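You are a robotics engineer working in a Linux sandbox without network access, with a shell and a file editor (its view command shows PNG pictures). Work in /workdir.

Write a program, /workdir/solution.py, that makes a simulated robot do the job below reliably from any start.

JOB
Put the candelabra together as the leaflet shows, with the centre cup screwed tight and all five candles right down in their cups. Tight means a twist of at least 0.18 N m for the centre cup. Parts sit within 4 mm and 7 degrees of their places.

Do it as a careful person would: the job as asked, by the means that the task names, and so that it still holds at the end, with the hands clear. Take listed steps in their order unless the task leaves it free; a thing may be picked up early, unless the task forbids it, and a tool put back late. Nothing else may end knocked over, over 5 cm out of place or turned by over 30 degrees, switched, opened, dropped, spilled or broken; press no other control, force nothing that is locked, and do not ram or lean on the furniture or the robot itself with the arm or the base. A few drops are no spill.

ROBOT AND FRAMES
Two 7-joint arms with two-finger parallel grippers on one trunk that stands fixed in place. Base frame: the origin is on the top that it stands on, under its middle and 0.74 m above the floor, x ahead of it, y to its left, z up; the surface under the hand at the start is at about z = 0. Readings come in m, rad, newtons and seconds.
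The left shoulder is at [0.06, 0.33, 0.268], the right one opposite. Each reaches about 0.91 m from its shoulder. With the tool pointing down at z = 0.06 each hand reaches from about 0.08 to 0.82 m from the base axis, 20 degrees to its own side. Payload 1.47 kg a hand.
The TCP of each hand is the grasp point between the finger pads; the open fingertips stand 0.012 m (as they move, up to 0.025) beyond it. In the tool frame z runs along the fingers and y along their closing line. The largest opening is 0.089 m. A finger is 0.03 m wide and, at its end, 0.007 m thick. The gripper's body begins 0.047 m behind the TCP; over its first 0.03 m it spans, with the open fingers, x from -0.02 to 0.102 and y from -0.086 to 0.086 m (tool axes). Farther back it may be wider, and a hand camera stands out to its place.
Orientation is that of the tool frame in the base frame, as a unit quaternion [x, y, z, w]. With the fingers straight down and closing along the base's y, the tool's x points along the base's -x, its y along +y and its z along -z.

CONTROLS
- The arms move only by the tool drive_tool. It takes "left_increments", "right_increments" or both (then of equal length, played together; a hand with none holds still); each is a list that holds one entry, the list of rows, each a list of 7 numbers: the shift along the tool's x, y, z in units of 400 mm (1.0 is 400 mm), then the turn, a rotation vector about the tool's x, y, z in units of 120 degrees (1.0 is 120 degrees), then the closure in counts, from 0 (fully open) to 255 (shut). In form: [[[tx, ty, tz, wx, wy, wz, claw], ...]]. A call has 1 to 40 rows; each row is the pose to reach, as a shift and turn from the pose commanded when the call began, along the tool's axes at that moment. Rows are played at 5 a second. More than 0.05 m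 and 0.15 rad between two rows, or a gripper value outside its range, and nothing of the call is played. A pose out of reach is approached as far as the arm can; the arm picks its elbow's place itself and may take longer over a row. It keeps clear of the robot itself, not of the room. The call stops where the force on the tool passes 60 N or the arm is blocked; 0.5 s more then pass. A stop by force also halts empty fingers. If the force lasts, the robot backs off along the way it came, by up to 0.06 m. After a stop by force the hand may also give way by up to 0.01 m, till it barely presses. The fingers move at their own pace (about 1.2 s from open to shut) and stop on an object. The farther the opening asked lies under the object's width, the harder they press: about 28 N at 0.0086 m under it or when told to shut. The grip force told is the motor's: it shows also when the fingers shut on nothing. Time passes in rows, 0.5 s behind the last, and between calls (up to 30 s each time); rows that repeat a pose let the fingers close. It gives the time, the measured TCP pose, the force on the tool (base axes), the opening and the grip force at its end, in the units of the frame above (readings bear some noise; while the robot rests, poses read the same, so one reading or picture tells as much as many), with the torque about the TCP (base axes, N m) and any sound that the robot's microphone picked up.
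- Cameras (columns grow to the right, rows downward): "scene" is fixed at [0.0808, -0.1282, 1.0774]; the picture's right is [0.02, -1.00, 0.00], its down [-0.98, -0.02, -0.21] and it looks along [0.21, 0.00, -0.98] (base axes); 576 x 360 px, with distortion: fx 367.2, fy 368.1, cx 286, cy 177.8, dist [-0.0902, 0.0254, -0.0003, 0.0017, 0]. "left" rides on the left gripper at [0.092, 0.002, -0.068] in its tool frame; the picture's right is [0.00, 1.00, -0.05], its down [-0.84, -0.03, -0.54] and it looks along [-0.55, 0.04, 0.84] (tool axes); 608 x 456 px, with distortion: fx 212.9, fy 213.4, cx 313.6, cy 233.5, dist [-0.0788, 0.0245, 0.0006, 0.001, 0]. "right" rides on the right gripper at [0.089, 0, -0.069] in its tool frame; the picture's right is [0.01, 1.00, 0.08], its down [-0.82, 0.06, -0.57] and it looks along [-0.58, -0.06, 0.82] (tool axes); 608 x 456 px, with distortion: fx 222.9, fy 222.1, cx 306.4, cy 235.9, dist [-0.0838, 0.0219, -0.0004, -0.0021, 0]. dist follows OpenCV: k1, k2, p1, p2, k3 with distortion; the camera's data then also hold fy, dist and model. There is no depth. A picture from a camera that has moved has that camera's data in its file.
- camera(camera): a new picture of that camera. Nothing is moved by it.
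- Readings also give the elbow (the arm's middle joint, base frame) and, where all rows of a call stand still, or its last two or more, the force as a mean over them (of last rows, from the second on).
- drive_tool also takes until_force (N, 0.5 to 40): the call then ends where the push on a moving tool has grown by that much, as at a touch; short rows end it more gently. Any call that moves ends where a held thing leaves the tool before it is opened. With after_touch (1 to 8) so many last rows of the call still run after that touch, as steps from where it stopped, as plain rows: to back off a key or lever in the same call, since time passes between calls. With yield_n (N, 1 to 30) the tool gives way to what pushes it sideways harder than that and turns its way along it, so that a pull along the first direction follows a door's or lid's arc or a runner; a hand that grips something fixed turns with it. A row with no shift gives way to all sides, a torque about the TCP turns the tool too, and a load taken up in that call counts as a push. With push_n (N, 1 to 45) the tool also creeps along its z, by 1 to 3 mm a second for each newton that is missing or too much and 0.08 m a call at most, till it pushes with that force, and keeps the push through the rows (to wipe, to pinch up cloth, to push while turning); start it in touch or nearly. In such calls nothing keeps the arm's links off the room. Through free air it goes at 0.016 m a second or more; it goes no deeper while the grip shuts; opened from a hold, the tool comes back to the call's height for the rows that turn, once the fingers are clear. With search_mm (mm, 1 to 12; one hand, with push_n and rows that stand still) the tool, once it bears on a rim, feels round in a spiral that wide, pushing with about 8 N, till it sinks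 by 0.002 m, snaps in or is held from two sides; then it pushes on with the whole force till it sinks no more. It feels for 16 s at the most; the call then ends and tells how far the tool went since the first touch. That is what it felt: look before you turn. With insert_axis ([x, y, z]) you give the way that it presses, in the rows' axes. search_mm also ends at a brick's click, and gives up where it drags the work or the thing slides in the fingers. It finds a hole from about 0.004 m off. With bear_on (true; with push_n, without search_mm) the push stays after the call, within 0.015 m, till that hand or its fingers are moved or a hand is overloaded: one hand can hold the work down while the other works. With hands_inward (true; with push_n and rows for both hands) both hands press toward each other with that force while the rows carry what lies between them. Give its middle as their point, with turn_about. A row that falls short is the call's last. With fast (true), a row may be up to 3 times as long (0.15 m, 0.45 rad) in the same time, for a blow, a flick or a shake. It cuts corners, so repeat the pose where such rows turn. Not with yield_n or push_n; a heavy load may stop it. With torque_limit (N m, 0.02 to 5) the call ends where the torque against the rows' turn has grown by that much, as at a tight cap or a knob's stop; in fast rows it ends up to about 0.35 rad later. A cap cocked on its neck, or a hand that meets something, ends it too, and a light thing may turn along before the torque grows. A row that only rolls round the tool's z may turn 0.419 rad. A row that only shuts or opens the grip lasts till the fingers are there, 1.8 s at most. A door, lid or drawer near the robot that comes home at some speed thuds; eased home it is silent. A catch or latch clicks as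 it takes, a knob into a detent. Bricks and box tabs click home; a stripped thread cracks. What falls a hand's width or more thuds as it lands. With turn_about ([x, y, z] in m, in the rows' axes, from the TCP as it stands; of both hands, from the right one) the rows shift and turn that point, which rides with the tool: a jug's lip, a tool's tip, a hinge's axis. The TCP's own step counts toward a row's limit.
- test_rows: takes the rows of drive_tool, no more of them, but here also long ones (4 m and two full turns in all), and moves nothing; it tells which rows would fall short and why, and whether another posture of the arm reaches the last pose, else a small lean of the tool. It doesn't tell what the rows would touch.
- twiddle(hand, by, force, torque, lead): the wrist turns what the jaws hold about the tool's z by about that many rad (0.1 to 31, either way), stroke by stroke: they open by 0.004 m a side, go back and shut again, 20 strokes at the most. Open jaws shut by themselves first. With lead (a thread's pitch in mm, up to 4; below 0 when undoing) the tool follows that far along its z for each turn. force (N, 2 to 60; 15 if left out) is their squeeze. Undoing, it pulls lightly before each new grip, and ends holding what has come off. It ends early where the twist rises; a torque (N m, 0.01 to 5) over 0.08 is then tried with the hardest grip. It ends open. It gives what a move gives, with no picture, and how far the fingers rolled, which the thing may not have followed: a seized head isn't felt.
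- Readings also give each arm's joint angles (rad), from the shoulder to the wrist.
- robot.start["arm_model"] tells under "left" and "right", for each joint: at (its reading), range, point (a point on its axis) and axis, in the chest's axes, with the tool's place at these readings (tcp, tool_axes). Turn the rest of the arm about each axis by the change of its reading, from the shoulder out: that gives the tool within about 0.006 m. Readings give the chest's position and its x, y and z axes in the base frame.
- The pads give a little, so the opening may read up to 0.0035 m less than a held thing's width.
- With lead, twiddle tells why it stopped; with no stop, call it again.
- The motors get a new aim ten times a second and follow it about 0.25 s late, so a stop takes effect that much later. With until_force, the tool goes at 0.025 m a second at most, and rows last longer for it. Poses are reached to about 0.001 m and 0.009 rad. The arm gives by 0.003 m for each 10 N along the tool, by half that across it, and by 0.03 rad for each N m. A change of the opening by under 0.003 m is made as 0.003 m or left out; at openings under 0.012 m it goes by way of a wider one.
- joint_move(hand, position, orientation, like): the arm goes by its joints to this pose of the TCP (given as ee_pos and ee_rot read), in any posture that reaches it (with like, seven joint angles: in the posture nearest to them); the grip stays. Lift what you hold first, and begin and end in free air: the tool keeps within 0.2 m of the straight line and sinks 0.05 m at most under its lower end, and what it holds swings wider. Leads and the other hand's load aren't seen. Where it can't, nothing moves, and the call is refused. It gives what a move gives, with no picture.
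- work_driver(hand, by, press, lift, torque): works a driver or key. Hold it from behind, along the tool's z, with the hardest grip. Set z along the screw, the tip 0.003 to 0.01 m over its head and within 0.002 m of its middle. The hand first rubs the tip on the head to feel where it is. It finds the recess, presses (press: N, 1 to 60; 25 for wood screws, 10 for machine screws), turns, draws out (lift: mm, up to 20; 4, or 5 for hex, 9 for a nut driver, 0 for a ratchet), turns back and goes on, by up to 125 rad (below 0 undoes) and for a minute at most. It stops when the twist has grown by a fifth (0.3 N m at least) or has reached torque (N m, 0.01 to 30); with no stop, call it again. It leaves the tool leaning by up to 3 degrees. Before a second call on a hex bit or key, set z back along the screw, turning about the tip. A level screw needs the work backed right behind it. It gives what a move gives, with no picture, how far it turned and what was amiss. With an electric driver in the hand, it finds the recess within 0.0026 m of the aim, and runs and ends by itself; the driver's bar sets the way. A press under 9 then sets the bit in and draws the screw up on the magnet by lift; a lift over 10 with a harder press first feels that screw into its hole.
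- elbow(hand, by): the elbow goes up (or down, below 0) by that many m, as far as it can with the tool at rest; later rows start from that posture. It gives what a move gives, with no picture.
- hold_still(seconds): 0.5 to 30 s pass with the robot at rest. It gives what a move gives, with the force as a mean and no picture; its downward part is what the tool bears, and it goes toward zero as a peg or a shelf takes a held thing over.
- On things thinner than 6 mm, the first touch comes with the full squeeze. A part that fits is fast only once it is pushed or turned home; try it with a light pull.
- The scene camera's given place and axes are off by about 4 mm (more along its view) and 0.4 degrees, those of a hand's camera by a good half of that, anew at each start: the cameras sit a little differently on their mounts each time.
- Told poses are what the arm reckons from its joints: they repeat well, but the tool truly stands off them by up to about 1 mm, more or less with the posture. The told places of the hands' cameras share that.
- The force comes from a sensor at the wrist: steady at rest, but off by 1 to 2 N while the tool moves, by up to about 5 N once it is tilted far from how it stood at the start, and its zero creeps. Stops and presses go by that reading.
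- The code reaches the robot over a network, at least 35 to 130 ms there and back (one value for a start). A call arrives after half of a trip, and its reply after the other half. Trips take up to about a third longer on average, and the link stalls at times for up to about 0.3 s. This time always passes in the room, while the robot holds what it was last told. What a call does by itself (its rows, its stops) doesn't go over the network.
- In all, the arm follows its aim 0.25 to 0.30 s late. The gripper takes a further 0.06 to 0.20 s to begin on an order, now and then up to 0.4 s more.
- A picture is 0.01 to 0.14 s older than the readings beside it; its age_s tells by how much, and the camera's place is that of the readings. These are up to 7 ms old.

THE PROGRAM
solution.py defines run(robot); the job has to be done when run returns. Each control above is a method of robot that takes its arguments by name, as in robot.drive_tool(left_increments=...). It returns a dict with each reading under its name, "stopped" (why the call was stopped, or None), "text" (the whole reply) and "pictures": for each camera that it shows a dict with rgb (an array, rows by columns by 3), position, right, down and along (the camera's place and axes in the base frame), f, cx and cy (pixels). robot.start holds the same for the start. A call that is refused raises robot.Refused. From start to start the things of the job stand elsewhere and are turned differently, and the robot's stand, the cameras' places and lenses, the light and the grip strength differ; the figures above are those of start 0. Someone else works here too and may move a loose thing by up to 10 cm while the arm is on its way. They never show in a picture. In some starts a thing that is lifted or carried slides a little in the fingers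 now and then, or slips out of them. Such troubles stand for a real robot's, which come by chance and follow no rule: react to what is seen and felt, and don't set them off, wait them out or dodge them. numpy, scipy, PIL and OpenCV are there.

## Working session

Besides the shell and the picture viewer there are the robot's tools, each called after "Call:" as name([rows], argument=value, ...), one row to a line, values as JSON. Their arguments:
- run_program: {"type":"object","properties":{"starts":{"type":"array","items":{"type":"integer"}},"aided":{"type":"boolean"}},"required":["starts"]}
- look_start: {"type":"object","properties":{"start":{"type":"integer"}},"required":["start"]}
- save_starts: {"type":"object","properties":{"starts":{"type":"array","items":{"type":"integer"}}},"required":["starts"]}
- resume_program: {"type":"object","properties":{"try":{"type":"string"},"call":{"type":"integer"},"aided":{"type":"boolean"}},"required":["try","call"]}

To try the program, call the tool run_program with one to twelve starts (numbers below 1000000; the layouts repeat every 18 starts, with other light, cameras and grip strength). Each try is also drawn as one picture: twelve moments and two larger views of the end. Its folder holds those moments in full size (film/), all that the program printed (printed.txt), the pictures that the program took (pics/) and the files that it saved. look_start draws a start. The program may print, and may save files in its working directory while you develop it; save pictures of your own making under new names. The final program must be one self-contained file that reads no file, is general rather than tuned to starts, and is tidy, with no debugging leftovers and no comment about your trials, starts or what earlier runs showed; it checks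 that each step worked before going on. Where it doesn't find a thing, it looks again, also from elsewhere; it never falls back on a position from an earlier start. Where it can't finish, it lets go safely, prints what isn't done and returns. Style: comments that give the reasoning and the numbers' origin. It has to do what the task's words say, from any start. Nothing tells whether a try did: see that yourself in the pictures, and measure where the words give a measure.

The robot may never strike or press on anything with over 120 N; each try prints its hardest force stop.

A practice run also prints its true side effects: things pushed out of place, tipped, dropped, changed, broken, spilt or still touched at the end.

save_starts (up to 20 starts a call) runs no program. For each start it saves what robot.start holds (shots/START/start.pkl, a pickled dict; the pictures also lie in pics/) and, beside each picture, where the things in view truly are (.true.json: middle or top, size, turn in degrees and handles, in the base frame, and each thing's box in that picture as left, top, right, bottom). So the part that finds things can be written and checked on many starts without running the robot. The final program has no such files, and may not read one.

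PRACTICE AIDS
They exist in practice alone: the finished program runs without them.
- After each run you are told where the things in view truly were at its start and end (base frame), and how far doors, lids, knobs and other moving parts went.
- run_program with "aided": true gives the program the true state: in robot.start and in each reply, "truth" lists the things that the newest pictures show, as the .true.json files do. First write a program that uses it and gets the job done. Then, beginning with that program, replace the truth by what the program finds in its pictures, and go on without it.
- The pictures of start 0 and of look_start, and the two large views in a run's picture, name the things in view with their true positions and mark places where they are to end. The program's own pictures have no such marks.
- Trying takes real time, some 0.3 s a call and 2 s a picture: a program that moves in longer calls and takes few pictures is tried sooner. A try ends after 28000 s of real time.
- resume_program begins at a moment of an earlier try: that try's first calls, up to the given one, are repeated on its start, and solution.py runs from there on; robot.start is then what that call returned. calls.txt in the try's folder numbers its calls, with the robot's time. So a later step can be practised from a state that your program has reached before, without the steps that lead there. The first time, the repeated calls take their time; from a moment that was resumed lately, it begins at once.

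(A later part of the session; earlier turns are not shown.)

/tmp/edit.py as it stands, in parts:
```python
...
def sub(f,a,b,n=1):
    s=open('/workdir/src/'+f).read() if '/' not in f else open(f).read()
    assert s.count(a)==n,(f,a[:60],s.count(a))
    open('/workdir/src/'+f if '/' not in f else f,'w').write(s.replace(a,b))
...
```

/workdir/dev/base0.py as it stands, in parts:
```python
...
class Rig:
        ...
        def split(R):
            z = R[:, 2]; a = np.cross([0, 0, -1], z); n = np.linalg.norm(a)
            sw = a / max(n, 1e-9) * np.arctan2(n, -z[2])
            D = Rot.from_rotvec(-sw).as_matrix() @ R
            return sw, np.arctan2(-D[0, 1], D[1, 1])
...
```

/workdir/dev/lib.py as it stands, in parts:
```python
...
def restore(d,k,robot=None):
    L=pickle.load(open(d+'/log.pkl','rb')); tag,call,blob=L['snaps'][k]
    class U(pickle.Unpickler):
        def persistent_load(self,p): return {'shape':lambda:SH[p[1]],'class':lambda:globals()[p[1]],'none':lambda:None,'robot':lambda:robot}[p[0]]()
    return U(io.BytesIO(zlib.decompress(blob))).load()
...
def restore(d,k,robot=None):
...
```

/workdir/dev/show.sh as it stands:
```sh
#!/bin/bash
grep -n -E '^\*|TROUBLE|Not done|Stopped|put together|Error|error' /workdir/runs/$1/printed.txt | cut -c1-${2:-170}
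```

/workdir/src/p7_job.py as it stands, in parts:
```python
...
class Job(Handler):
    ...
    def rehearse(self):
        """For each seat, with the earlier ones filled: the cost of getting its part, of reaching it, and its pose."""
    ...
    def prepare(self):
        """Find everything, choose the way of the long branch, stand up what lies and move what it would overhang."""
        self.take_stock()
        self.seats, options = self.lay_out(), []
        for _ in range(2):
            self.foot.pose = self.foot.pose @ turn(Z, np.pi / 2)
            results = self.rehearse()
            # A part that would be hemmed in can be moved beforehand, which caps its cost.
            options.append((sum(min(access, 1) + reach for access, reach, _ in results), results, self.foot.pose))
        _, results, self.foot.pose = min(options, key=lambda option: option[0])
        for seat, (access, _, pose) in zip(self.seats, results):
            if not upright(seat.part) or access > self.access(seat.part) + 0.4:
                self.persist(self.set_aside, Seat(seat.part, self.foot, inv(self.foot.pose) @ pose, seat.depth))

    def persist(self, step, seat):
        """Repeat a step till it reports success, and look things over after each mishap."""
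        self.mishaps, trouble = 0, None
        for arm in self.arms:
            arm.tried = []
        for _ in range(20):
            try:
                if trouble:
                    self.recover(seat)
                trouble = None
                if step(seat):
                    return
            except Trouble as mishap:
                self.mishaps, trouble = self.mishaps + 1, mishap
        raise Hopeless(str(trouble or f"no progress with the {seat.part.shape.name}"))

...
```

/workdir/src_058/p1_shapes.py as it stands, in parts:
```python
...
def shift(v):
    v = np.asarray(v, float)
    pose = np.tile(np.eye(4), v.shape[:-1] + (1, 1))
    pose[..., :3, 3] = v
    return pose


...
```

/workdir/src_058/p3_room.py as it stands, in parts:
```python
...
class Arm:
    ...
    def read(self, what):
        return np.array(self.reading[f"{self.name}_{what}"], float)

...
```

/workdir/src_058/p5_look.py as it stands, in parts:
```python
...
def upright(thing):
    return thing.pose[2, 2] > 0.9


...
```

```bash
cd /workdir && for r in 033_start205 044_start403 051_start1015; do echo == $r; dev/show.sh $r | grep "rehearse\|candle\|TROUBLE" | grep -v "track\|sight_held\|lower\|gauge\|====\|candidates\|find\|identify" | cut -c1-200; done; echo; for d in runs/05[1357]_start*; do n=${d##*start}; echo $d L$((n%18)) $(grep -c "TROUBLE no\|TROUBLE neither\|refused" $d/printed.txt); done | awk '$3>0' | tr '\n' ';'; grep -h "refused" runs/05[1357]_start*/printed.txt | cut -c1-260 | sed 's/\[snap.*//' | sort | uniq -c
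```

```text
== 033_start205
109:* rehearse [0.47, 0.08, 0.1, 2.64, 0.37, 0.13, 0.07, 0.39, 1.29, 1.39, 0.19, 0.4, 0.99] reach [0.06, 0.06, 0.06, 0.06, 0.05, 0.16, 0.08, 0.05, 0.05, 0.47, 0.14, 0.05,
110:* rehearse [0.47, 0.08, 0.1, 10.5, 0.43, 0.13, 0.07, 0.39, 1.29, 10.61, 0.39, 1.17, 0.8] reach [0.06, 0.06, 0.06, 0.06, 0.1, 0.04, 0.08, 0.05, 0.15, 0.04, 0.44, 0.05,
134:* plan #8 candle right slant 12 cost 0.92 from [ 0.14  0.15 -0.  ]/0 to [ 0.42 -0.08 -0.01]/0 carry (7.5s)
153:* plan #9 candle right slant -41 cost 2.32 from [ 0.1   0.21 -0.  ]/0 to [ 0.34 -0.04 -0.01]/0 carry (8.0s)
365:  TROUBLE the right arm refused a move: it found no way there; nothing moved [snap 10]
488:* plan #8 candle right slant 12 cost 0.59 from [ 0.42 -0.08 -0.01]/0 to [0.26 0.29 0.11]/0 fit (2.4s)
500:  TROUBLE the right arm refused a move: it found no way there; nothing moved [snap 16]
517:* plan #9 candle right slant -0 cost 0.19 from [ 0.34 -0.04 -0.01]/0 to [0.33 0.07 0.11]/0 fit (2.6s)
546:* plan #10 candle right slant 12 cost 0.96 from [ 0.1  0.1 -0. ]/0 to [0.22 0.15 0.15]/0 fit (1.9s)
576:* plan #11 candle right slant 52 cost 1.79 from [ 0.07  0.15 -0.  ]/0 to [ 0.22 -0.04 -0.01]/0 carry (7.6s)
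597:* plan #11 candle left slant -0 cost 0.27 from [ 0.22 -0.04 -0.01]/0 to [0.38 0.21 0.15]/0 fit (2.2s)
631:* plan #12 candle right slant 32 cost 2.17 from [ 0.03  0.1  -0.  ]/0 to [ 0.38  0.   -0.01]/0 carry (7.0s)
638:  TROUBLE the right arm refused a move: it found no way there; nothing moved [snap 22]
672:* plan #12 candle right slant 32 cost 2.43 from [ 0.03  0.1  -0.01]/4 to [ 0.38  0.   -0.01]/0 carry (7.9s)
692:* plan #12 candle right slant -0 cost 0.11 from [ 0.38  0.   -0.01]/0 to [0.3  0.18 0.17]/0 fit (2.1s)
== 044_start403
107:* rehearse [0.68, 0.07, 0.09, 2.46, 0.44, 0.12, 0.07, 0.39, 1.34, 1.45, 0.17, 0.43, 0.99] reach [0.06, 0.06, 0.06, 0.06, 0.05, 0.16, 0.08, 0.05, 0.05, 0.47, 0.13, 0.0
108:* rehearse [0.68, 0.07, 0.09, 10.51, 0.46, 0.12, 0.07, 0.39, 1.35, 10.57, 0.4, 1.23, 0.86] reach [0.06, 0.06, 0.06, 0.06, 0.1, 0.04, 0.08, 0.05, 0.15, 0.04, 0.46, 0.0
132:* plan #8 candle right slant 12 cost 0.92 from [0.14 0.15 0.  ]/0 to [ 0.42 -0.08 -0.  ]/0 carry (7.6s)
151:* plan #9 candle right slant -41 cost 2.20 from [0.1  0.21 0.  ]/0 to [ 0.34 -0.04 -0.  ]/0 carry (8.0s)
345:  TROUBLE no free way for the right hand [snap 10]
380:  TROUBLE no free way for the right hand [snap 13]
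424:  TROUBLE the right arm refused a move: it found no way there; nothing moved [snap 16]
547:* plan #8 candle right slant -12 cost 0.59 from [ 0.42 -0.08 -0.  ]/0 to [0.25 0.29 0.11]/0 fit (2.7s)
577:* plan #9 candle left slant -0 cost 0.17 from [ 0.34 -0.04 -0.  ]/0 to [0.34 0.08 0.11]/0 fit (2.6s)
610:* plan #10 candle right slant 12 cost 1.12 from [0.1 0.1 0. ]/0 to [0.38 0.21 0.15]/0 fit (1.8s)
642:* plan #11 candle right slant 32 cost 1.38 from [0.07 0.15 0.  ]/0 to [ 0.38  0.   -0.  ]/0 carry (7.3s)
665:* plan #11 candle right slant -0 cost 0.10 from [ 0.38  0.   -0.  ]/0 to [0.22 0.15 0.15]/0 fit (2.1s)
695:  TROUBLE the candle does not sit in its place [snap 26]
717:* plan #12 candle right slant 32 cost 2.00 from [0.03 0.1  0.  ]/0 to [ 0.38  0.   -0.  ]/0 carry (6.8s)
720:  TROUBLE the right arm refused a move: it found no way there; nothing moved [snap 30]
755:* plan #12 candle right slant -32 cost 2.25 from [ 0.03  0.1  -0.  ]/2 to [ 0.38 -0.04 -0.  ]/0 carry (7.0s)
780:* plan #12 candle right slant -0 cost 0.10 from [ 0.38 -0.04 -0.  ]/0 to [0.3  0.18 0.17]/0 fit (2.2s)
== 051_start1015
111:* rehearse [0.42, 0.07, 0.09, 10.57, 0.52, 0.12, 0.07, 0.4, 1.32, 1.18, 0.17, 0.44, 1.04] reach [0.06, 0.06, 0.06, 0.06, 0.05, 0.16, 0.08, 0.05, 0.05, 0.47, 0.13, 0.0
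112:* rehearse [0.42, 0.07, 0.09, 10.6, 0.43, 0.12, 0.07, 0.4, 1.33, 10.59, 0.48, 1.41, 0.81] reach [0.06, 0.06, 0.06, 0.06, 0.1, 0.04, 0.08, 0.05, 0.14, 0.04, 0.46, 0.05
155:* plan #8 candle right slant 12 cost 1.04 from [ 0.14  0.15 -0.  ]/0 to [ 0.34 -0.04 -0.  ]/0 carry (8.9s)
176:* plan #9 candle right slant -41 cost 2.16 from [ 0.1   0.21 -0.  ]/0 to [ 0.22  0.   -0.  ]/0 carry (8.9s)
230:  TROUBLE the bead is not where it was [snap 6]
407:  TROUBLE the centre cup does not get tight [snap 13]
454:  TROUBLE the right arm refused a move: it found no way there; nothing moved [snap 17]
464:  TROUBLE the right hand was held up [snap 18]
602:* plan #8 candle right slant -12 cost 0.58 from [ 0.34 -0.04 -0.  ]/0 to [0.27 0.3  0.11]/0 fit (3.3s)
633:* plan #9 candle right slant -12 cost 0.56 from [ 0.22  0.   -0.  ]/0 to [0.33 0.08 0.11]/0 fit (3.2s)
662:* plan #10 candle right slant 12 cost 1.00 from [ 0.1  0.1 -0. ]/0 to [0.38 0.21 0.15]/0 fit (2.4s)
694:* plan #11 candle right slant 32 cost 1.40 from [ 0.07  0.16 -0.  ]/0 to [ 0.38  0.   -0.  ]/0 carry (8.7s)
717:* plan #11 candle right slant -0 cost 0.09 from [ 0.38  0.   -0.  ]/0 to [0.21 0.17 0.15]/0 fit (2.6s)
747:* plan #12 candle right slant 32 cost 2.01 from [ 0.03  0.1  -0.  ]/0 to [ 0.38  0.   -0.  ]/0 carry (10.3s)
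767:* plan #12 candle right slant -0 cost 0.10 from [ 0.38  0.   -0.  ]/0 to [0.29 0.19 0.17]/0 fit (3.1s)

runs/051_start1011 L3 7;runs/051_start1015 L7 1;runs/051_start1018 L10 2;runs/051_start1019 L11 2;runs/051_start1020 L12 2;runs/051_start1021 L13 2;runs/051_start1022 L14 5;runs/051_start1023 L15 3;runs/053_start1026 L0 2;runs/053_start1028 L2 1;runs/053_start1029 L3 8;runs/053_start1031 L5 1;runs/053_start1032 L6 2;runs/053_start1034 L8 5;runs/057_start1042 L16 1;runs/057_start1043 L17 1;runs/057_start1044 L0 6;runs/057_start1045 L1 1;runs/057_start1046 L2 4;runs/057_start1047 L3 8;      9   TROUBLE the left arm refused a move: it found no way there; nothing moved 
      6   TROUBLE the right arm refused a move: it found no way there; nothing moved 
```

```bash
cd /workdir && cat > /tmp/a.py <<'E'
exec(open('dev/lib.py').read())
for d in sys.argv[1:]:
    job,x=restore(d,0)
    res=job.rehearse(); out=[]
    for k,(seat,(access,_,pose)) in enumerate(zip(job.seats,res)):
        if access>0.45 or not upright(seat.part):
            now=job.access(seat.part)
            moved=not upright(seat.part) or access>now+0.4
            if access>0.85 or moved: out.append('#%d %.2f/%.2f%s'%(k,access,now,'*' if moved else ''))
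            if moved: seat.part.pose=shift((3,3,0))@seat.part.pose
    print(d[-13:],'L%d'%(int(d.split('start')[1])%18),' '.join(out),flush=True)
E
(python3 /tmp/a.py runs/053_start10{24,25,26,27,28,29,30,31,32,33,34} > /tmp/o1 2>&1 &  python3 /tmp/a.py runs/057_start10{35,36,37,39,40,41,46,47} runs/051_start1015 runs/051_start1020 > /tmp/o2 2>&1; wait); cat /tmp/o1 /tmp/o2
```

```text
053_start1024 L16 
053_start1025 L17 #3 1.54/1.54*
053_start1026 L0 #0 11.12/11.12 #3 0.28/0.28*
053_start1027 L1 #3 0.58/0.27* #5 0.77/0.30* #6 0.80/0.13*
053_start1028 L2 #3 0.43/0.28*
053_start1029 L3 #0 10.82/10.82 #4 1.99/0.82* #8 0.88/0.68
053_start1030 L4 
053_start1031 L5 #0 1.89/1.89 #3 0.47/0.04* #4 0.66/0.04*
053_start1032 L6 #0 10.54/10.54 #3 0.87/0.87*
053_start1033 L7 #3 10.48/0.12* #8 1.33/0.16* #9 1.44/0.66* #12 1.10/0.73
053_start1034 L8 
057_start1035 L9 #3 1.26/0.25* #4 0.62/0.10*
057_start1036 L10 #4 10.62/0.22*
057_start1037 L11 
057_start1039 L13 #3 11.52/0.43*
057_start1040 L14 #3 0.27/0.27* #9 0.89/0.63 #10 1.20/1.22
057_start1041 L15 
057_start1046 L2 #3 0.55/0.28*
057_start1047 L3 
051_start1015 L7 #3 10.57/0.13* #4 0.52/0.10* #8 1.32/0.17* #9 1.18/0.70* #12 1.04/0.81
051_start1020 L12 
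```

```bash
cd /workdir && cat > /tmp/e.py <<'E'
exec(open('dev/edit.py').read())
sub('p7_job.py','''            if not upright(seat.part) or access > self.access(seat.part) + 0.4:
''','''            worth = 0.4 if access < 1 else 0.15  # two plain grasps; less where the hand would all but touch
            if not upright(seat.part) or access > self.access(seat.part) + worth:
''')
sub('p7_job.py','for _ in range(20):','for _ in range(30):')
E
python3 /tmp/e.py && dev/build.sh && rm -rf src_060 && cp -r src src_060; df -h /workdir | tail -1
```

```text
/dev/vda        252G   13G   69G  16% /
```

Call:
run_program(starts=[2028,2029,2030,2031,2032,2033,2034,2035,2037,2040,2041,2044], aided=true)

```text
start 2028: the program ran to its end; ended at 1132 s after 481 calls; force stops 0; side effects: none; picture: runs/060_start2028/film.png
truly, at the start (base frame, m): long branch middle [0.626, 0.25, 0.018], turned -146.0 degrees; spacer bead middle [0.521, 0.395, 0.008], turned 9.0 degrees; short branch middle [0.415, -0.139, 0.018], turned -76.0 degrees; drip pan middle [0.245, 0.119, 0.002], turned 137.0 degrees; drip pan middle [0.482, 0.513, 0.002], turned -172.0 degrees; drip pan middle [0.589, 0.46, 0.002], turned 114.0 degrees; drip pan middle [0.396, 0.289, 0.002], turned 19.0 degrees; red candle middle [0.276, 0.016, 0.051], turned -144.0 degrees; red candle middle [0.233, -0.025, 0.051], turned 92.0 degrees; red candle middle [0.189, -0.066, 0.051], turned -163.0 degrees; red candle middle [0.296, -0.048, 0.051], turned -42.0 degrees; red candle middle [0.252, -0.089, 0.051], turned 98.0 degrees; centre cup middle [0.43, 0.011, 0.02], turned -134.0 degrees; candelabra foot middle [0.406, 0.147, 0.077], turned -70.0 degrees; candle holder block middle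 [0.253, -0.047, 0.009], turned -137.0 degrees; wax taper tin middle [0.454, -0.362, 0.063], turned -82.0 degrees
truly, at the end (base frame, m): long branch middle [0.402, 0.147, 0.112], turned -160.0 degrees; spacer bead middle [0.402, 0.147, 0.118], turned 120.0 degrees; short branch middle [0.403, 0.148, 0.15], turned -70.0 degrees; drip pan middle [0.51, 0.188, 0.115], turned 1.0 degrees; drip pan middle [0.373, 0.227, 0.153], turned 142.0 degrees; drip pan middle [0.433, 0.068, 0.153], turned -1.0 degrees; drip pan middle [0.295, 0.107, 0.115], turned -5.0 degrees; red candle middle [0.294, 0.107, 0.164], turned 147.0 degrees; red candle middle [0.433, 0.067, 0.202], turned 154.0 degrees; red candle middle [0.403, 0.146, 0.222], turned -122.0 degrees; red candle middle [0.512, 0.187, 0.164], turned 95.0 degrees; red candle middle [0.374, 0.227, 0.202], turned 29.0 degrees; centre cup middle [0.403, 0.148, 0.168], turned -142.0 degrees; silver polish tin middle [0.363, -0.502, 0.048], turned -156.0 degrees; wax taper tin middle [0.454, -0.362, 0.063], turned -82.0 degrees
                                                                                                                                                                                                                                                                                                                                                                                                                                                                                                                                                                                                                                                                                                                                                                                                                                                                                                                                                                                                                                                                                                                                                                                                                                                                                                                                                       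                                                                                                                                                                                                                                                                                                                                                                                                                                                                                                                                                                                                                                                                                                                                                                                                                                                                                                                                                                                                                                                                                                                                                                                                                
cpu 296 calls 481 views 106

start 2029: the program ran to its end; ended at 1243 s after 540 calls; force stops 0; side effects: none; picture: runs/060_start2029/film.png
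truly, at the start (base frame, m): long branch middle [0.607, 0.245, 0.017], turned -148.0 degrees; spacer bead middle [0.493, 0.035, 0.007], turned 17.0 degrees; short branch middle [0.407, -0.109, 0.017], turned -122.0 degrees; drip pan middle [0.506, 0.448, 0.002], turned -82.0 degrees; drip pan middle [0.63, 0.336, 0.002], turned 123.0 degrees; drip pan middle [0.426, 0.324, 0.002], turned 111.0 degrees; drip pan middle [0.593, 0.514, 0.002], turned 43.0 degrees; red candle middle [0.224, 0.048, 0.05], turned 80.0 degrees; red candle middle [0.176, 0.012, 0.05], turned -169.0 degrees; red candle middle [0.128, -0.024, 0.05], turned 167.0 degrees; red candle middle [0.236, -0.018, 0.05], turned 37.0 degrees; red candle middle [0.187, -0.054, 0.05], turned 103.0 degrees; centre cup middle [0.282, 0.11, 0.013], turned -148.0 degrees; candelabra foot middle [0.403, 0.166, 0.077], turned -166.0 degrees; candle holder block middle [0.194, -0.012, 0.008], turned -143.0 degrees; leaflet middle [0.795, 0.182, 0.129], turned -135.0 degrees
truly, at the end (base frame, m): long branch middle [0.41, 0.171, 0.112], turned 1.0 degrees; spacer bead middle [0.41, 0.171, 0.118], turned -119.0 degrees; short branch middle [0.409, 0.171, 0.15], turned -90.0 degrees; drip pan middle [0.408, 0.255, 0.153], turned -127.0 degrees; drip pan middle [0.294, 0.17, 0.115], turned -53.0 degrees; drip pan middle [0.525, 0.172, 0.115], turned 111.0 degrees; drip pan middle [0.409, 0.086, 0.153], turned 134.0 degrees; red candle middle [0.525, 0.172, 0.163], turned -78.0 degrees; red candle middle [0.409, 0.256, 0.201], turned 57.0 degrees; red candle middle [0.41, 0.171, 0.221], turned -136.0 degrees; red candle middle [0.295, 0.17, 0.163], turned -75.0 degrees; red candle middle [0.41, 0.086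, 0.201], turned -100.0 degrees; centre cup middle [0.409, 0.171, 0.168], turned 59.0 degrees; wax taper tin middle [0.309, -0.363, 0.062], turned -151.0 degrees; silver polish tin middle [0.194, -0.429, 0.047], turned 172.0 degrees
                                                                                                                                                                                                                                                                                                                                                                                                                                                                                                                                                                                                                                                                                                                                                                                                                                                                                                                                                                                                                                                                                                                                                                                                                                                                                                                                                                                                                                                                                                                                                                                                                                                                                                                                                                                                                                                                                                                                                                                                                                                                                                                                                                                                                                                       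                                                                                                                                                                                                                                                                                                                
cpu 309 calls 540 views 118

start 2030: the program ran to its end; ended at 1502 s after 618 calls; force stops 0; side effects: none; picture: runs/060_start2030/film.png
truly, at the start (base frame, m): long branch middle [0.474, -0.023, 0.011], turned 75.0 degrees; spacer bead middle [0.215, -0.269, 0.001], turned -16.0 degrees; short branch middle [0.454, -0.392, 0.011], turned -175.0 degrees; drip pan middle [0.397, -0.063, -0.004], turned 129.0 degrees; drip pan middle [0.232, 0.029, -0.004], turned -65.0 degrees; drip pan middle [0.495, -0.249, -0.004], turned 151.0 degrees; drip pan middle [0.379, 0.143, -0.004], turned 90.0 degrees; red candle middle [0.217, -0.396, 0.044], turned -9.0 degrees; red candle middle [0.213, -0.456, 0.044], turned 168.0 degrees; red candle middle [0.208, -0.515, 0.044], turned -52.0 degrees; red candle middle [0.275, -0.43, 0.044], turned -19.0 degrees; red candle middle [0.27, -0.49, 0.044], turned -92.0 degrees; centre cup middle [0.191, -0.162, 0.007], turned 73.0 degrees; leaflet middle [0.699, -0.035, 0.123], turned -95.0 degrees; candelabra foot middle [0.369, -0.259, 0.071], turned -67.0 degrees; candle holder block middle [0.243, -0.458, 0.002], turned -95.0 degrees
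truly, at the end (base frame, m): long branch middle [0.367, -0.258, 0.106], turned 111.0 degrees; spacer bead middle [0.367, -0.258, 0.112], turned 94.0 degrees; short branch middle [0.367, -0.258, 0.144], turned -160.0 degrees; drip pan middle [0.326, -0.151, 0.109], turned -166.0 degrees; drip pan middle [0.446, -0.228, 0.146], turned -67.0 degrees; drip pan middle [0.408, -0.366, 0.108], turned 149.0 degrees; drip pan middle [0.287, -0.287, 0.146], turned 155.0 degrees; red candle middle [0.326, -0.15, 0.157], turned 102.0 degrees; red candle middle [0.446, -0.229, 0.195], turned 121.0 degrees; red candle middle [0.367, -0.259, 0.215], turned -101.0 degrees; red candle middle [0.408, -0.366, 0.157], turned -77.0 degrees; red candle middle [0.287, -0.287, 0.195], turned 88.0 degrees; centre cup middle [0.367, -0.258, 0.162], turned 67.0 degrees; candle holder block middle [0.242, -0.458, 0.002], turned -95.0 degrees
                                                                                                                                                                                                                                                                                                                                                                                                                                                                                                                                                                                                                                                                                                                                                                                                                                                                                                                                                                                                                                                                                                                                                                                                                                                                                                                                                                                                                                                                                                                          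                                                                                                                                                                                                                                                                                                                                                                                                                                                                                                                                                                                                                                                                                                                                                                                                                                                                                                                                                                                                                                             
cpu 401 calls 618 views 123

start 2031: the program ran to its end; ended at 961 s after 405 calls; force stops 0; side effects: none; picture: runs/060_start2031/film.png
truly, at the start (base frame, m): long branch middle [0.585, 0.228, 0.012], turned -129.0 degrees; spacer bead middle [0.271, 0.312, 0.002], turned -80.0 degrees; short branch middle [0.331, -0.186, 0.012], turned 111.0 degrees; drip pan middle [0.412, 0.258, -0.003], turned -40.0 degrees; drip pan middle [0.559, 0.407, -0.003], turned -20.0 degrees; drip pan middle [0.39, -0.044, -0.003], turned 8.0 degrees; drip pan middle [0.384, 0.396, -0.003], turned 111.0 degrees; red candle middle [0.195, 0.007, 0.045], turned -156.0 degrees; red candle middle [0.152, -0.035, 0.045], turned -108.0 degrees; red candle middle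 [0.108, -0.077, 0.045], turned 28.0 degrees; red candle middle [0.215, -0.057, 0.045], turned -50.0 degrees; red candle middle [0.172, -0.099, 0.045], turned -96.0 degrees; centre cup middle [0.246, 0.115, 0.014], turned -109.0 degrees; candelabra foot middle [0.375, 0.105, 0.072], turned -120.0 degrees; candle holder block middle [0.172, -0.056, 0.003], turned -136.0 degrees; leaflet middle [0.728, 0.128, 0.124], turned -135.0 degrees
truly, at the end (base frame, m): long branch middle [0.375, 0.102, 0.107], turned 149.0 degrees; spacer bead middle [0.375, 0.103, 0.113], turned -44.0 degrees; short branch middle [0.376, 0.102, 0.145], turned -121.0 degrees; drip pan middle [0.277, 0.162, 0.109], turned 179.0 degrees; drip pan middle [0.331, 0.03, 0.147], turned 106.0 degrees; drip pan middle [0.474, 0.042, 0.11], turned 44.0 degrees; drip pan middle [0.42, 0.175, 0.147], turned 124.0 degrees; red candle middle [0.474, 0.043, 0.158], turned 38.0 degrees; red candle middle [0.42, 0.174, 0.196], turned 86.0 degrees; red candle middle [0.376, 0.101, 0.216], turned -30.0 degrees; red candle middle [0.278, 0.161, 0.158], turned -77.0 degrees; red candle middle [0.331, 0.03, 0.196], turned 140.0 degrees; centre cup middle [0.375, 0.102, 0.163], turned -39.0 degrees; wax taper tin middle [0.341, -0.406, 0.057], turned -175.0 degrees; silver polish tin middle [0.319, -0.526, 0.042], turned -75.0 degrees
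                                                                                                                                                                                                                                                                                                                                                                                                                                                                                                                                                                                                                                                                                                                                                                                                                                                                                                                                                                                                                                                                                                                                                                                                                                                                                                                                                                                                                                                                                                                                                                                                                                                                                                                                                                                                                                                                                                                                                                                                                                                                                                                                                                                                                                                                                                                                                                                                                                                                                                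                                                                        
cpu 251 calls 405 views 92

start 2032: the program ran to its end; ended at 1170 s after 514 calls; force stops 0; side effects: none; picture: runs/060_start2032/film.png
truly, at the start (base frame, m): long branch middle [0.436, 0.071, 0.013], turned -84.0 degrees; short branch middle [0.639, -0.224, 0.013], turned -62.0 degrees; drip pan middle [0.345, 0.179, -0.002], turned -158.0 degrees; drip pan middle [0.341, 0.002, -0.002], turned 99.0 degrees; drip pan middle [0.477, -0.144, -0.002], turned -8.0 degrees; drip pan middle [0.237, 0.012, -0.002], turned -37.0 degrees; red candle middle [0.266, -0.335, 0.046], turned -88.0 degrees; red candle middle [0.269, -0.395, 0.046], turned -103.0 degrees; red candle middle [0.272, -0.455, 0.046], turned -46.0 degrees; red candle middle [0.328, -0.362, 0.046], turned 26.0 degrees; red candle middle [0.331, -0.422, 0.046], turned 109.0 degrees; centre cup middle [0.394, -0.273, 0.015], turned -112.0 degrees; candle holder block middle [0.299, -0.393, 0.004], turned -87.0 degrees; leaflet middle [0.589, 0.142, 0.125], turned -84.0 degrees; wax taper tin middle [0.737, -0.508, 0.058], turned -71.0 degrees; candelabra foot middle [0.339, -0.154, 0.073], turned -35.0 degrees
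truly, at the end (base frame, m): long branch middle [0.338, -0.154, 0.108], turned 143.0 degrees; spacer bead middle [0.338, -0.154, 0.114], turned -98.0 degrees; short branch middle [0.338, -0.154, 0.146], turned 53.0 degrees; drip pan middle [0.287, -0.222, 0.149], turned -60.0 degrees; drip pan middle [0.245, -0.085, 0.111], turned -73.0 degrees; drip pan middle [0.43, -0.224, 0.111], turned -135.0 degrees; drip pan middle [0.389, -0.087, 0.149], turned 83.0 degrees; red candle middle [0.43, -0.223, 0.159], turned -34.0 degrees; red candle middle [0.389, -0.087, 0.197], turned 87.0 degrees; red candle middle [0.337, -0.154, 0.217], turned 118.0 degrees; red candle middle [0.246, -0.085, 0.159], turned -11.0 degrees; red candle middle [0.285, -0.222, 0.197], turned -177.0 degrees; centre cup middle [0.338, -0.154, 0.164], turned 158.0 degrees; candle holder block middle [0.299, -0.393, 0.004], turned -87.0 degrees; leaflet middle [0.589, 0.142, 0.125], turned -84.0 degrees
                                                                                                                                                                                                                                                                                                                                                                                                                                                                                                                                                                                                                                                                                                                                                                                                                                                                                                                                                                                                                                                                                                                                                                                                                                                                                                                                                                                                                                                                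                                                                                                                                                                                                                                                                                                                                                                                                                                                                                                                                                                                                                                                                                                                                                                                                                                                                                                                                                                                                                                                                                                       
cpu 297 calls 514 views 101

start 2033: the program ran to its end; ended at 1104 s after 452 calls; force stops 0; side effects: none; picture: runs/060_start2033/film.png
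truly, at the start (base frame, m): long branch middle [0.671, 0.184, 0.013], turned -125.0 degrees; spacer bead middle [0.313, 0.277, 0.003], turned 80.0 degrees; short branch middle [0.399, -0.106, 0.013], turned -151.0 degrees; drip pan middle [0.565, 0.366, -0.003], turned 16.0 degrees; drip pan middle [0.548, 0.264, -0.003], turned 94.0 degrees; drip pan middle [0.68, 0.379, -0.003], turned 43.0 degrees; drip pan middle [0.372, 0.21, -0.003], turned -117.0 degrees; red candle middle [0.264, 0.011, 0.046], turned -29.0 degrees; red candle middle [0.216, -0.025, 0.046], turned -160.0 degrees; red candle middle [0.167, -0.06, 0.046], turned -15.0 degrees; red candle middle [0.275, -0.056, 0.046], turned -118.0 degrees; red candle middle [0.227, -0.091, 0.046], turned -110.0 degrees; centre cup middle [0.33, 0.028, 0.009], turned 139.0 degrees; candelabra foot middle [0.445, 0.13, 0.072], turned -85.0 degrees; candle holder block middle [0.233, -0.049, 0.004], turned -144.0 degrees
truly, at the end (base frame, m): long branch middle [0.445, 0.13, 0.108], turned -175.0 degrees; spacer bead middle [0.445, 0.13, 0.114], turned 85.0 degrees; short branch middle [0.445, 0.13, 0.146], turned 95.0 degrees; drip pan middle [0.438, 0.214, 0.148], turned -114.0 degrees; drip pan middle [0.56, 0.14, 0.11], turned 27.0 degrees; drip pan middle [0.452, 0.045, 0.148], turned 41.0 degrees; drip pan middle [0.33, 0.12, 0.11], turned -48.0 degrees; red candle middle [0.33, 0.12, 0.159], turned 111.0 degrees; red candle middle [0.438, 0.213, 0.197], turned 47.0 degrees; red candle middle [0.447, 0.129, 0.217], turned -123.0 degrees; red candle middle [0.559, 0.139, 0.159], turned -45.0 degrees; red candle middle [0.453, 0.045, 0.197], turned -173.0 degrees; centre cup middle [0.445, 0.13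, 0.164], turned -120.0 degrees; wax taper tin middle [0.363, -0.419, 0.058], turned -98.0 degrees; silver polish tin middle [0.238, -0.451, 0.043], turned -179.0 degrees
                                                                                                                                                                                                                                                                                                                                                                                                                                                                                                                                                                                                                                                                                                                                                                                                                                                                                                                                                                                                                                                                                                                                                                                                                                                                                                                                                                                                                                                                                                                                                                                                                                                                                                                                                                                                                                                                                                                                                                                                                                                                                                                                                                                                                                                                                                                     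                                                                                                                                                                                                                                                  
cpu 291 calls 452 views 102

start 2034: the program ran to its end; ended at 1499 s after 622 calls; force stops 0; side effects: none; picture: runs/060_start2034/film.png
truly, at the start (base frame, m): long branch middle [0.542, -0.089, 0.021], turned -79.0 degrees; spacer bead middle [0.355, -0.292, 0.011], turned 14.0 degrees; short branch middle [0.596, -0.434, 0.021], turned 168.0 degrees; drip pan middle [0.24, 0.102, 0.005], turned -178.0 degrees; drip pan middle [0.284, -0.046, 0.005], turned 91.0 degrees; drip pan middle [0.232, -0.263, 0.005], turned 28.0 degrees; drip pan middle [0.223, 0.01, 0.005], turned 157.0 degrees; red candle middle [0.269, -0.376, 0.054], turned -132.0 degrees; red candle middle [0.278, -0.436, 0.054], turned -47.0 degrees; red candle middle [0.287, -0.495, 0.054], turned -4.0 degrees; red candle middle [0.333, -0.397, 0.054], turned -71.0 degrees; red candle middle [0.342, -0.456, 0.054], turned -164.0 degrees; centre cup middle [0.399, 0.139, 0.016], turned -124.0 degrees; candelabra foot middle [0.37, -0.183, 0.08], turned -91.0 degrees; candle holder block middle [0.307, -0.431, 0.012], turned -81.0 degrees; leaflet middle [0.684, 0.095, 0.132], turned -91.0 degrees
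truly, at the end (base frame, m): long branch middle [0.37, -0.18, 0.115], turned 173.0 degrees; spacer bead middle [0.369, -0.179, 0.121], turned -82.0 degrees; short branch middle [0.37, -0.18, 0.153], turned 83.0 degrees; drip pan middle [0.381, -0.096, 0.156], turned 85.0 degrees; drip pan middle [0.484, -0.193, 0.118], turned -163.0 degrees; drip pan middle [0.255, -0.167, 0.118], turned 179.0 degrees; drip pan middle [0.359, -0.264, 0.156], turned -52.0 degrees; red candle middle [0.484, -0.192, 0.167], turned -90.0 degrees; red candle middle [0.359, -0.264, 0.204], turned 171.0 degrees; red candle middle [0.37, -0.18, 0.225], turned -120.0 degrees; red candle middle [0.256, -0.167, 0.167], turned -145.0 degrees; red candle middle [0.38, -0.095, 0.204], turned -78.0 degrees; centre cup middle [0.37, -0.18, 0.171], turned -152.0 degrees; candle holder block middle [0.307, -0.431, 0.012], turned -81.0 degrees
                                                                                                                                                                                                                                                                                                                                                                                                                                                                                                                                                                                                                                                                                                                                                                                                                                                                                                                                                                                                                                                                                                                                                                                                                                                                                                                                                                                                                                                                                                                                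                                                                                                                                                                                                                                                                                                                                                                                                                                                                                                                                                                                                                                                                                                                                                                                                                                                                                                                                                                                                                                       
cpu 364 calls 621 views 137

start 2035: the program ran to its end; ended at 1285 s after 552 calls; force stops 0; side effects: none; picture: runs/060_start2035/film.png
truly, at the start (base frame, m): long branch middle [0.406, 0.362, 0.012], turned 90.0 degrees; spacer bead middle [0.327, 0.246, 0.002], turned -15.0 degrees; short branch middle [0.521, -0.105, 0.012], turned 83.0 degrees; drip pan middle [0.255, 0.38, -0.004], turned -89.0 degrees; drip pan middle [0.473, 0.095, -0.004], turned -18.0 degrees; red candle middle [0.233, -0.109, 0.045], turned 75.0 degrees; red candle middle [0.248, -0.167, 0.045], turned 12.0 degrees; red candle middle [0.263, -0.225, 0.045], turned -95.0 degrees; red candle middle [0.299, -0.123, 0.045], turned -119.0 degrees; red candle middle [0.314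, -0.181, 0.045], turned 124.0 degrees; centre cup middle [0.232, -0.018, 0.007], turned -87.0 degrees; leaflet middle [0.561, 0.416, 0.123], turned -83.0 degrees; candelabra foot middle [0.321, 0.108, 0.071], turned -84.0 degrees; candle holder block middle [0.277, -0.16, 0.003], turned -75.0 degrees
truly, at the end (base frame, m): long branch middle [0.32, 0.109, 0.106], turned 96.0 degrees; spacer bead middle [0.32, 0.109, 0.112], turned -120.0 degrees; short branch middle [0.32, 0.109, 0.144], turned -172.0 degrees; drip pan middle [0.331, -0.006, 0.109], turned -10.0 degrees; drip pan middle [0.404, 0.12, 0.147], turned -36.0 degrees; drip pan middle [0.236, 0.098, 0.147], turned 56.0 degrees; drip pan middle [0.308, 0.224, 0.109], turned 146.0 degrees; red candle middle [0.331, -0.006, 0.158], turned 147.0 degrees; red candle middle [0.236, 0.098, 0.196], turned -25.0 degrees; red candle middle [0.32, 0.107, 0.216], turned 0.0 degrees; red candle middle [0.309, 0.223, 0.158], turned -91.0 degrees; red candle middle [0.404, 0.12, 0.195], turned 20.0 degrees; centre cup middle [0.32, 0.109, 0.162], turned 89.0 degrees; leaflet middle [0.561, 0.416, 0.123], turned -83.0 degrees; candle holder block middle [0.277, -0.16, 0.003], turned -75.0 degrees; wax taper tin middle [0.704, -0.235, 0.057], turned -114.0 degrees
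                                                                                                                                                                                                                                                                                                                                                                                                                                                                                                                                                                                                                                                                                                                                                                                                                                                                                                                                                                                                                                                                                                                                                                                                                                                                                                                                                                                                                                                                                                                                                                                                                                                                                                                                                                                                                                                                                                                                                                                                                                                                                                                                                                                                                                                                                                                                                                                                                                                                                                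                                                                       
cpu 338 calls 552 views 118

start 2037: the program ran to its end; ended at 1384 s after 579 calls; force stops 0; side effects: none; picture: runs/060_start2037/film.png
truly, at the start (base frame, m): long branch middle [0.458, -0.06, 0.02], turned -103.0 degrees; spacer bead middle [0.384, -0.415, 0.01], turned -106.0 degrees; short branch middle [0.513, -0.501, 0.02], turned -3.0 degrees; drip pan middle [0.175, -0.284, 0.004], turned 102.0 degrees; drip pan middle [0.161, -0.067, 0.004], turned -29.0 degrees; drip pan middle [0.227, -0.104, 0.004], turned -137.0 degrees; drip pan middle [0.368, 0.081, 0.004], turned -125.0 degrees; red candle middle [0.23, -0.471, 0.053], turned 113.0 degrees; red candle middle [0.211, -0.528, 0.053], turned 134.0 degrees; red candle middle [0.193, -0.585, 0.053], turned 4.0 degrees; red candle middle [0.278, -0.518, 0.053], turned 59.0 degrees; red candle middle [0.259, -0.575, 0.053], turned 133.0 degrees; centre cup middle [0.268, -0.398, 0.022], turned -101.0 degrees; leaflet middle [0.608, -0.018, 0.131], turned -96.0 degrees; candelabra foot middle [0.334, -0.261, 0.08], turned -151.0 degrees; candle holder block middle [0.24, -0.537, 0.011], turned -108.0 degrees
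truly, at the end (base frame, m): long branch middle [0.333, -0.259, 0.115], turned -157.0 degrees; spacer bead middle [0.334, -0.26, 0.121], turned -106.0 degrees; short branch middle [0.333, -0.259, 0.153], turned 112.0 degrees; drip pan middle [0.44, -0.215, 0.117], turned 102.0 degrees; drip pan middle [0.366, -0.338, 0.155], turned 105.0 degrees; drip pan middle [0.228, -0.304, 0.117], turned 89.0 degrees; drip pan middle [0.301, -0.181, 0.155], turned -103.0 degrees; red candle middle [0.439, -0.215, 0.166], turned -89.0 degrees; red candle middle [0.365, -0.338, 0.204], turned -46.0 degrees; red candle middle [0.334, -0.26, 0.224], turned 52.0 degrees; red candle middle [0.228, -0.304, 0.166], turned 82.0 degrees; red candle middle [0.301, -0.181, 0.204], turned -159.0 degrees; centre cup middle [0.333, -0.259, 0.171], turned 47.0 degrees; candle holder block middle [0.24, -0.537, 0.011], turned -108.0 degrees
                                                                                                                                                                                                                                                                                                                                                                                                                                                                                                                                                                                                                                                                                                                                                                                                                                                                                                                                                                                                                                                                                                                                                                                                                                                                                                                                                                                                                                                                                                                            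                                                                                                                                                                                                                                                                                                                                                                                                                                                                                                                                                                                                                                                                                                                                                                                                                                                                                                                                                                                                                                           
cpu 361 calls 579 views 114

start 2040: the program ran to its end; ended at 1528 s after 657 calls; force stops 0; side effects: none; picture: runs/060_start2040/film.png
truly, at the start (base frame, m): long branch middle [0.67, 0.14, 0.012], turned -133.0 degrees; spacer bead middle [0.558, 0.243, 0.002], turned -90.0 degrees; short branch middle [0.363, -0.254, 0.012], turned 103.0 degrees; drip pan middle [0.405, 0.291, -0.003], turned 85.0 degrees; drip pan middle [0.539, 0.384, -0.003], turned -92.0 degrees; drip pan middle [0.263, 0.199, -0.003], turned 70.0 degrees; drip pan middle [0.468, -0.119, -0.003], turned -167.0 degrees; red candle middle [0.198, 0.014, 0.045], turned -59.0 degrees; red candle middle [0.148, -0.018, 0.045], turned -50.0 degrees; red candle middle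 [0.097, -0.051, 0.045], turned 149.0 degrees; red candle middle [0.206, -0.052, 0.045], turned 152.0 degrees; red candle middle [0.155, -0.085, 0.045], turned 36.0 degrees; centre cup middle [0.218, 0.086, 0.008], turned 158.0 degrees; candelabra foot middle [0.393, 0.087, 0.072], turned -105.0 degrees; wax taper tin middle [0.332, -0.41, 0.057], turned -104.0 degrees; candle holder block middle [0.164, -0.043, 0.003], turned -147.0 degrees
truly, at the end (base frame, m): long branch middle [0.393, 0.087, 0.107], turned -107.0 degrees; spacer bead middle [0.393, 0.086, 0.113], turned -155.0 degrees; short branch middle [0.393, 0.087, 0.145], turned 168.0 degrees; drip pan middle [0.425, 0.197, 0.11], turned 68.0 degrees; drip pan middle [0.309, 0.104, 0.148], turned 122.0 degrees; drip pan middle [0.36, -0.024, 0.11], turned 9.0 degrees; drip pan middle [0.476, 0.07, 0.148], turned -134.0 degrees; red candle middle [0.36, -0.023, 0.158], turned -31.0 degrees; red candle middle [0.476, 0.069, 0.196], turned 74.0 degrees; red candle middle [0.393, 0.085, 0.217], turned 109.0 degrees; red candle middle [0.425, 0.197, 0.158], turned -156.0 degrees; red candle middle [0.308, 0.105, 0.197], turned 0.0 degrees; centre cup middle [0.393, 0.087, 0.163], turned -84.0 degrees; wax taper tin middle [0.332, -0.41, 0.057], turned -104.0 degrees; silver polish tin middle [0.209, -0.455, 0.042], turned 171.0 degrees
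                                                                                                                                                                                                                                                                                                                                                                                                                                                                                                                                                                                                                                                                                                                                                                                                                                                                                                                                                                                                                                                                                                                                                                                                                                                                                                                                                                                                                                                                                                                                                                                                                                                                                                                                                                                                                                                                                                                                                                                                                                                                                                                                                                                                                                                                                                                                                                                                                                                                                                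                                                                       
cpu 390 calls 654 views 140

start 2041: the program ran to its end; ended at 1625 s after 691 calls; force stops 0; side effects: none; picture: runs/060_start2041/film.png
truly, at the start (base frame, m): long branch middle [0.473, 0.219, 0.016], turned -132.0 degrees; spacer bead middle [0.538, 0.377, 0.006], turned 32.0 degrees; short branch middle [0.258, -0.051, 0.016], turned 71.0 degrees; drip pan middle [0.453, 0.031, 0.0], turned 152.0 degrees; drip pan middle [0.255, 0.501, 0.0], turned 136.0 degrees; drip pan middle [0.447, 0.338, 0.0], turned -128.0 degrees; drip pan middle [0.365, 0.281, 0.0], turned -56.0 degrees; red candle middle [0.102, 0.203, 0.049], turned -133.0 degrees; red candle middle [0.069, 0.153, 0.049], turned -131.0 degrees; red candle middle [0.037, 0.102, 0.049], turned 179.0 degrees; red candle middle [0.136, 0.145, 0.049], turned -178.0 degrees; red candle middle [0.104, 0.095, 0.049], turned 79.0 degrees; centre cup middle [0.243, 0.265, 0.018], turned -94.0 degrees; candelabra foot middle [0.298, 0.182, 0.076], turned -162.0 degrees; candle holder block middle [0.095, 0.136, 0.007], turned -123.0 degrees; leaflet middle [0.702, 0.256, 0.128], turned -128.0 degrees
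truly, at the end (base frame, m): long branch middle [0.298, 0.182, 0.111], turned -71.0 degrees; spacer bead middle [0.298, 0.183, 0.117], turned -128.0 degrees; short branch middle [0.298, 0.183, 0.149], turned -161.0 degrees; drip pan middle [0.379, 0.211, 0.151], turned 171.0 degrees; drip pan middle [0.217, 0.155, 0.151], turned 132.0 degrees; drip pan middle [0.336, 0.073, 0.113], turned -177.0 degrees; drip pan middle [0.261, 0.291, 0.113], turned 30.0 degrees; red candle middle [0.335, 0.074, 0.162], turned 89.0 degrees; red candle middle [0.217, 0.155, 0.2], turned 69.0 degrees; red candle middle [0.297, 0.183, 0.22], turned -43.0 degrees; red candle middle [0.26, 0.291, 0.162], turned 134.0 degrees; red candle middle [0.378, 0.211, 0.2], turned 31.0 degrees; centre cup middle [0.298, 0.182, 0.167], turned -79.0 degrees; wax taper tin middle [0.301, -0.365, 0.061], turned -80.0 degrees; silver polish tin middle [0.203, -0.43, 0.046], turned -114.0 degrees
                                                                                                                                                                                                                                                                                                                                                                                                                                                                                                                                                                                                                                                                                                                                                                                                                                                                                                                                                                                                                                                                                                                                                                                                                                                                                                                                                                                                                                                                            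                                                                                                                                                                                                                                                                                                                                                                                                                                                                                                                                                                                                                                                                                                                                                                                                                                                                                                                                                                                                                                                                                           
cpu 410 calls 689 views 131

start 2044: the program ran to its end; ended at 1262 s after 524 calls; force stops 0; side effects: none; picture: runs/060_start2044/film.png
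truly, at the start (base frame, m): long branch middle [0.55, 0.266, 0.017], turned -124.0 degrees; spacer bead middle [0.195, 0.0, 0.007], turned -54.0 degrees; short branch middle [0.512, -0.011, 0.017], turned 129.0 degrees; drip pan middle [0.235, 0.275, 0.002], turned 73.0 degrees; drip pan middle [0.405, 0.382, 0.002], turned -155.0 degrees; drip pan middle [0.485, 0.548, 0.002], turned 114.0 degrees; drip pan middle [0.59, 0.483, 0.002], turned 71.0 degrees; red candle middle [0.129, 0.177, 0.05], turned 85.0 degrees; red candle middle [0.082, 0.139, 0.05], turned -134.0 degrees; red candle middle [0.035, 0.102, 0.05], turned 128.0 degrees; red candle middle [0.143, 0.111, 0.05], turned -5.0 degrees; red candle middle [0.096, 0.073, 0.05], turned 87.0 degrees; centre cup middle [0.347, 0.038, 0.019], turned -131.0 degrees; candelabra foot middle [0.368, 0.195, 0.077], turned -113.0 degrees; leaflet middle [0.732, 0.184, 0.129], turned -136.0 degrees
truly, at the end (base frame, m): long branch middle [0.368, 0.195, 0.112], turned -26.0 degrees; spacer bead middle [0.368, 0.195, 0.118], turned -11.0 degrees; short branch middle [0.368, 0.195, 0.15], turned -116.0 degrees; drip pan middle [0.472, 0.144, 0.115], turned 144.0 degrees; drip pan middle [0.265, 0.246, 0.115], turned -2.0 degrees; drip pan middle [0.331, 0.119, 0.153], turned -93.0 degrees; drip pan middle [0.406, 0.271, 0.153], turned -135.0 degrees; red candle middle [0.471, 0.145, 0.163], turned 9.0 degrees; red candle middle [0.406, 0.271, 0.201], turned -137.0 degrees; red candle middle [0.369, 0.195, 0.221], turned -55.0 degrees; red candle middle [0.265, 0.245, 0.163], turned -79.0 degrees; red candle middle [0.331, 0.119, 0.201], turned 105.0 degrees; centre cup middle [0.368, 0.195, 0.168], turned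 -47.0 degrees; silver polish tin middle [0.285, -0.441, 0.047], turned 172.0 degrees; wax taper tin middle [0.364, -0.346, 0.062], turned -132.0 degrees
                                                                                                                                                                                                                                                                                                                                                                                                                                                                                                                                                                                                                                                                                                                                                                                                                                                                                                                                                                                                                                                                                                                                                                                                                                                                                                                                                                                                                                                                                                                                                                                                                                                                                                                                                                                                                                                                                                                                                                                                                                                                                                                                                                                                                                                                                                                                      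                                                                                                                                                                                                                                 
cpu 296 calls 523 views 101
```

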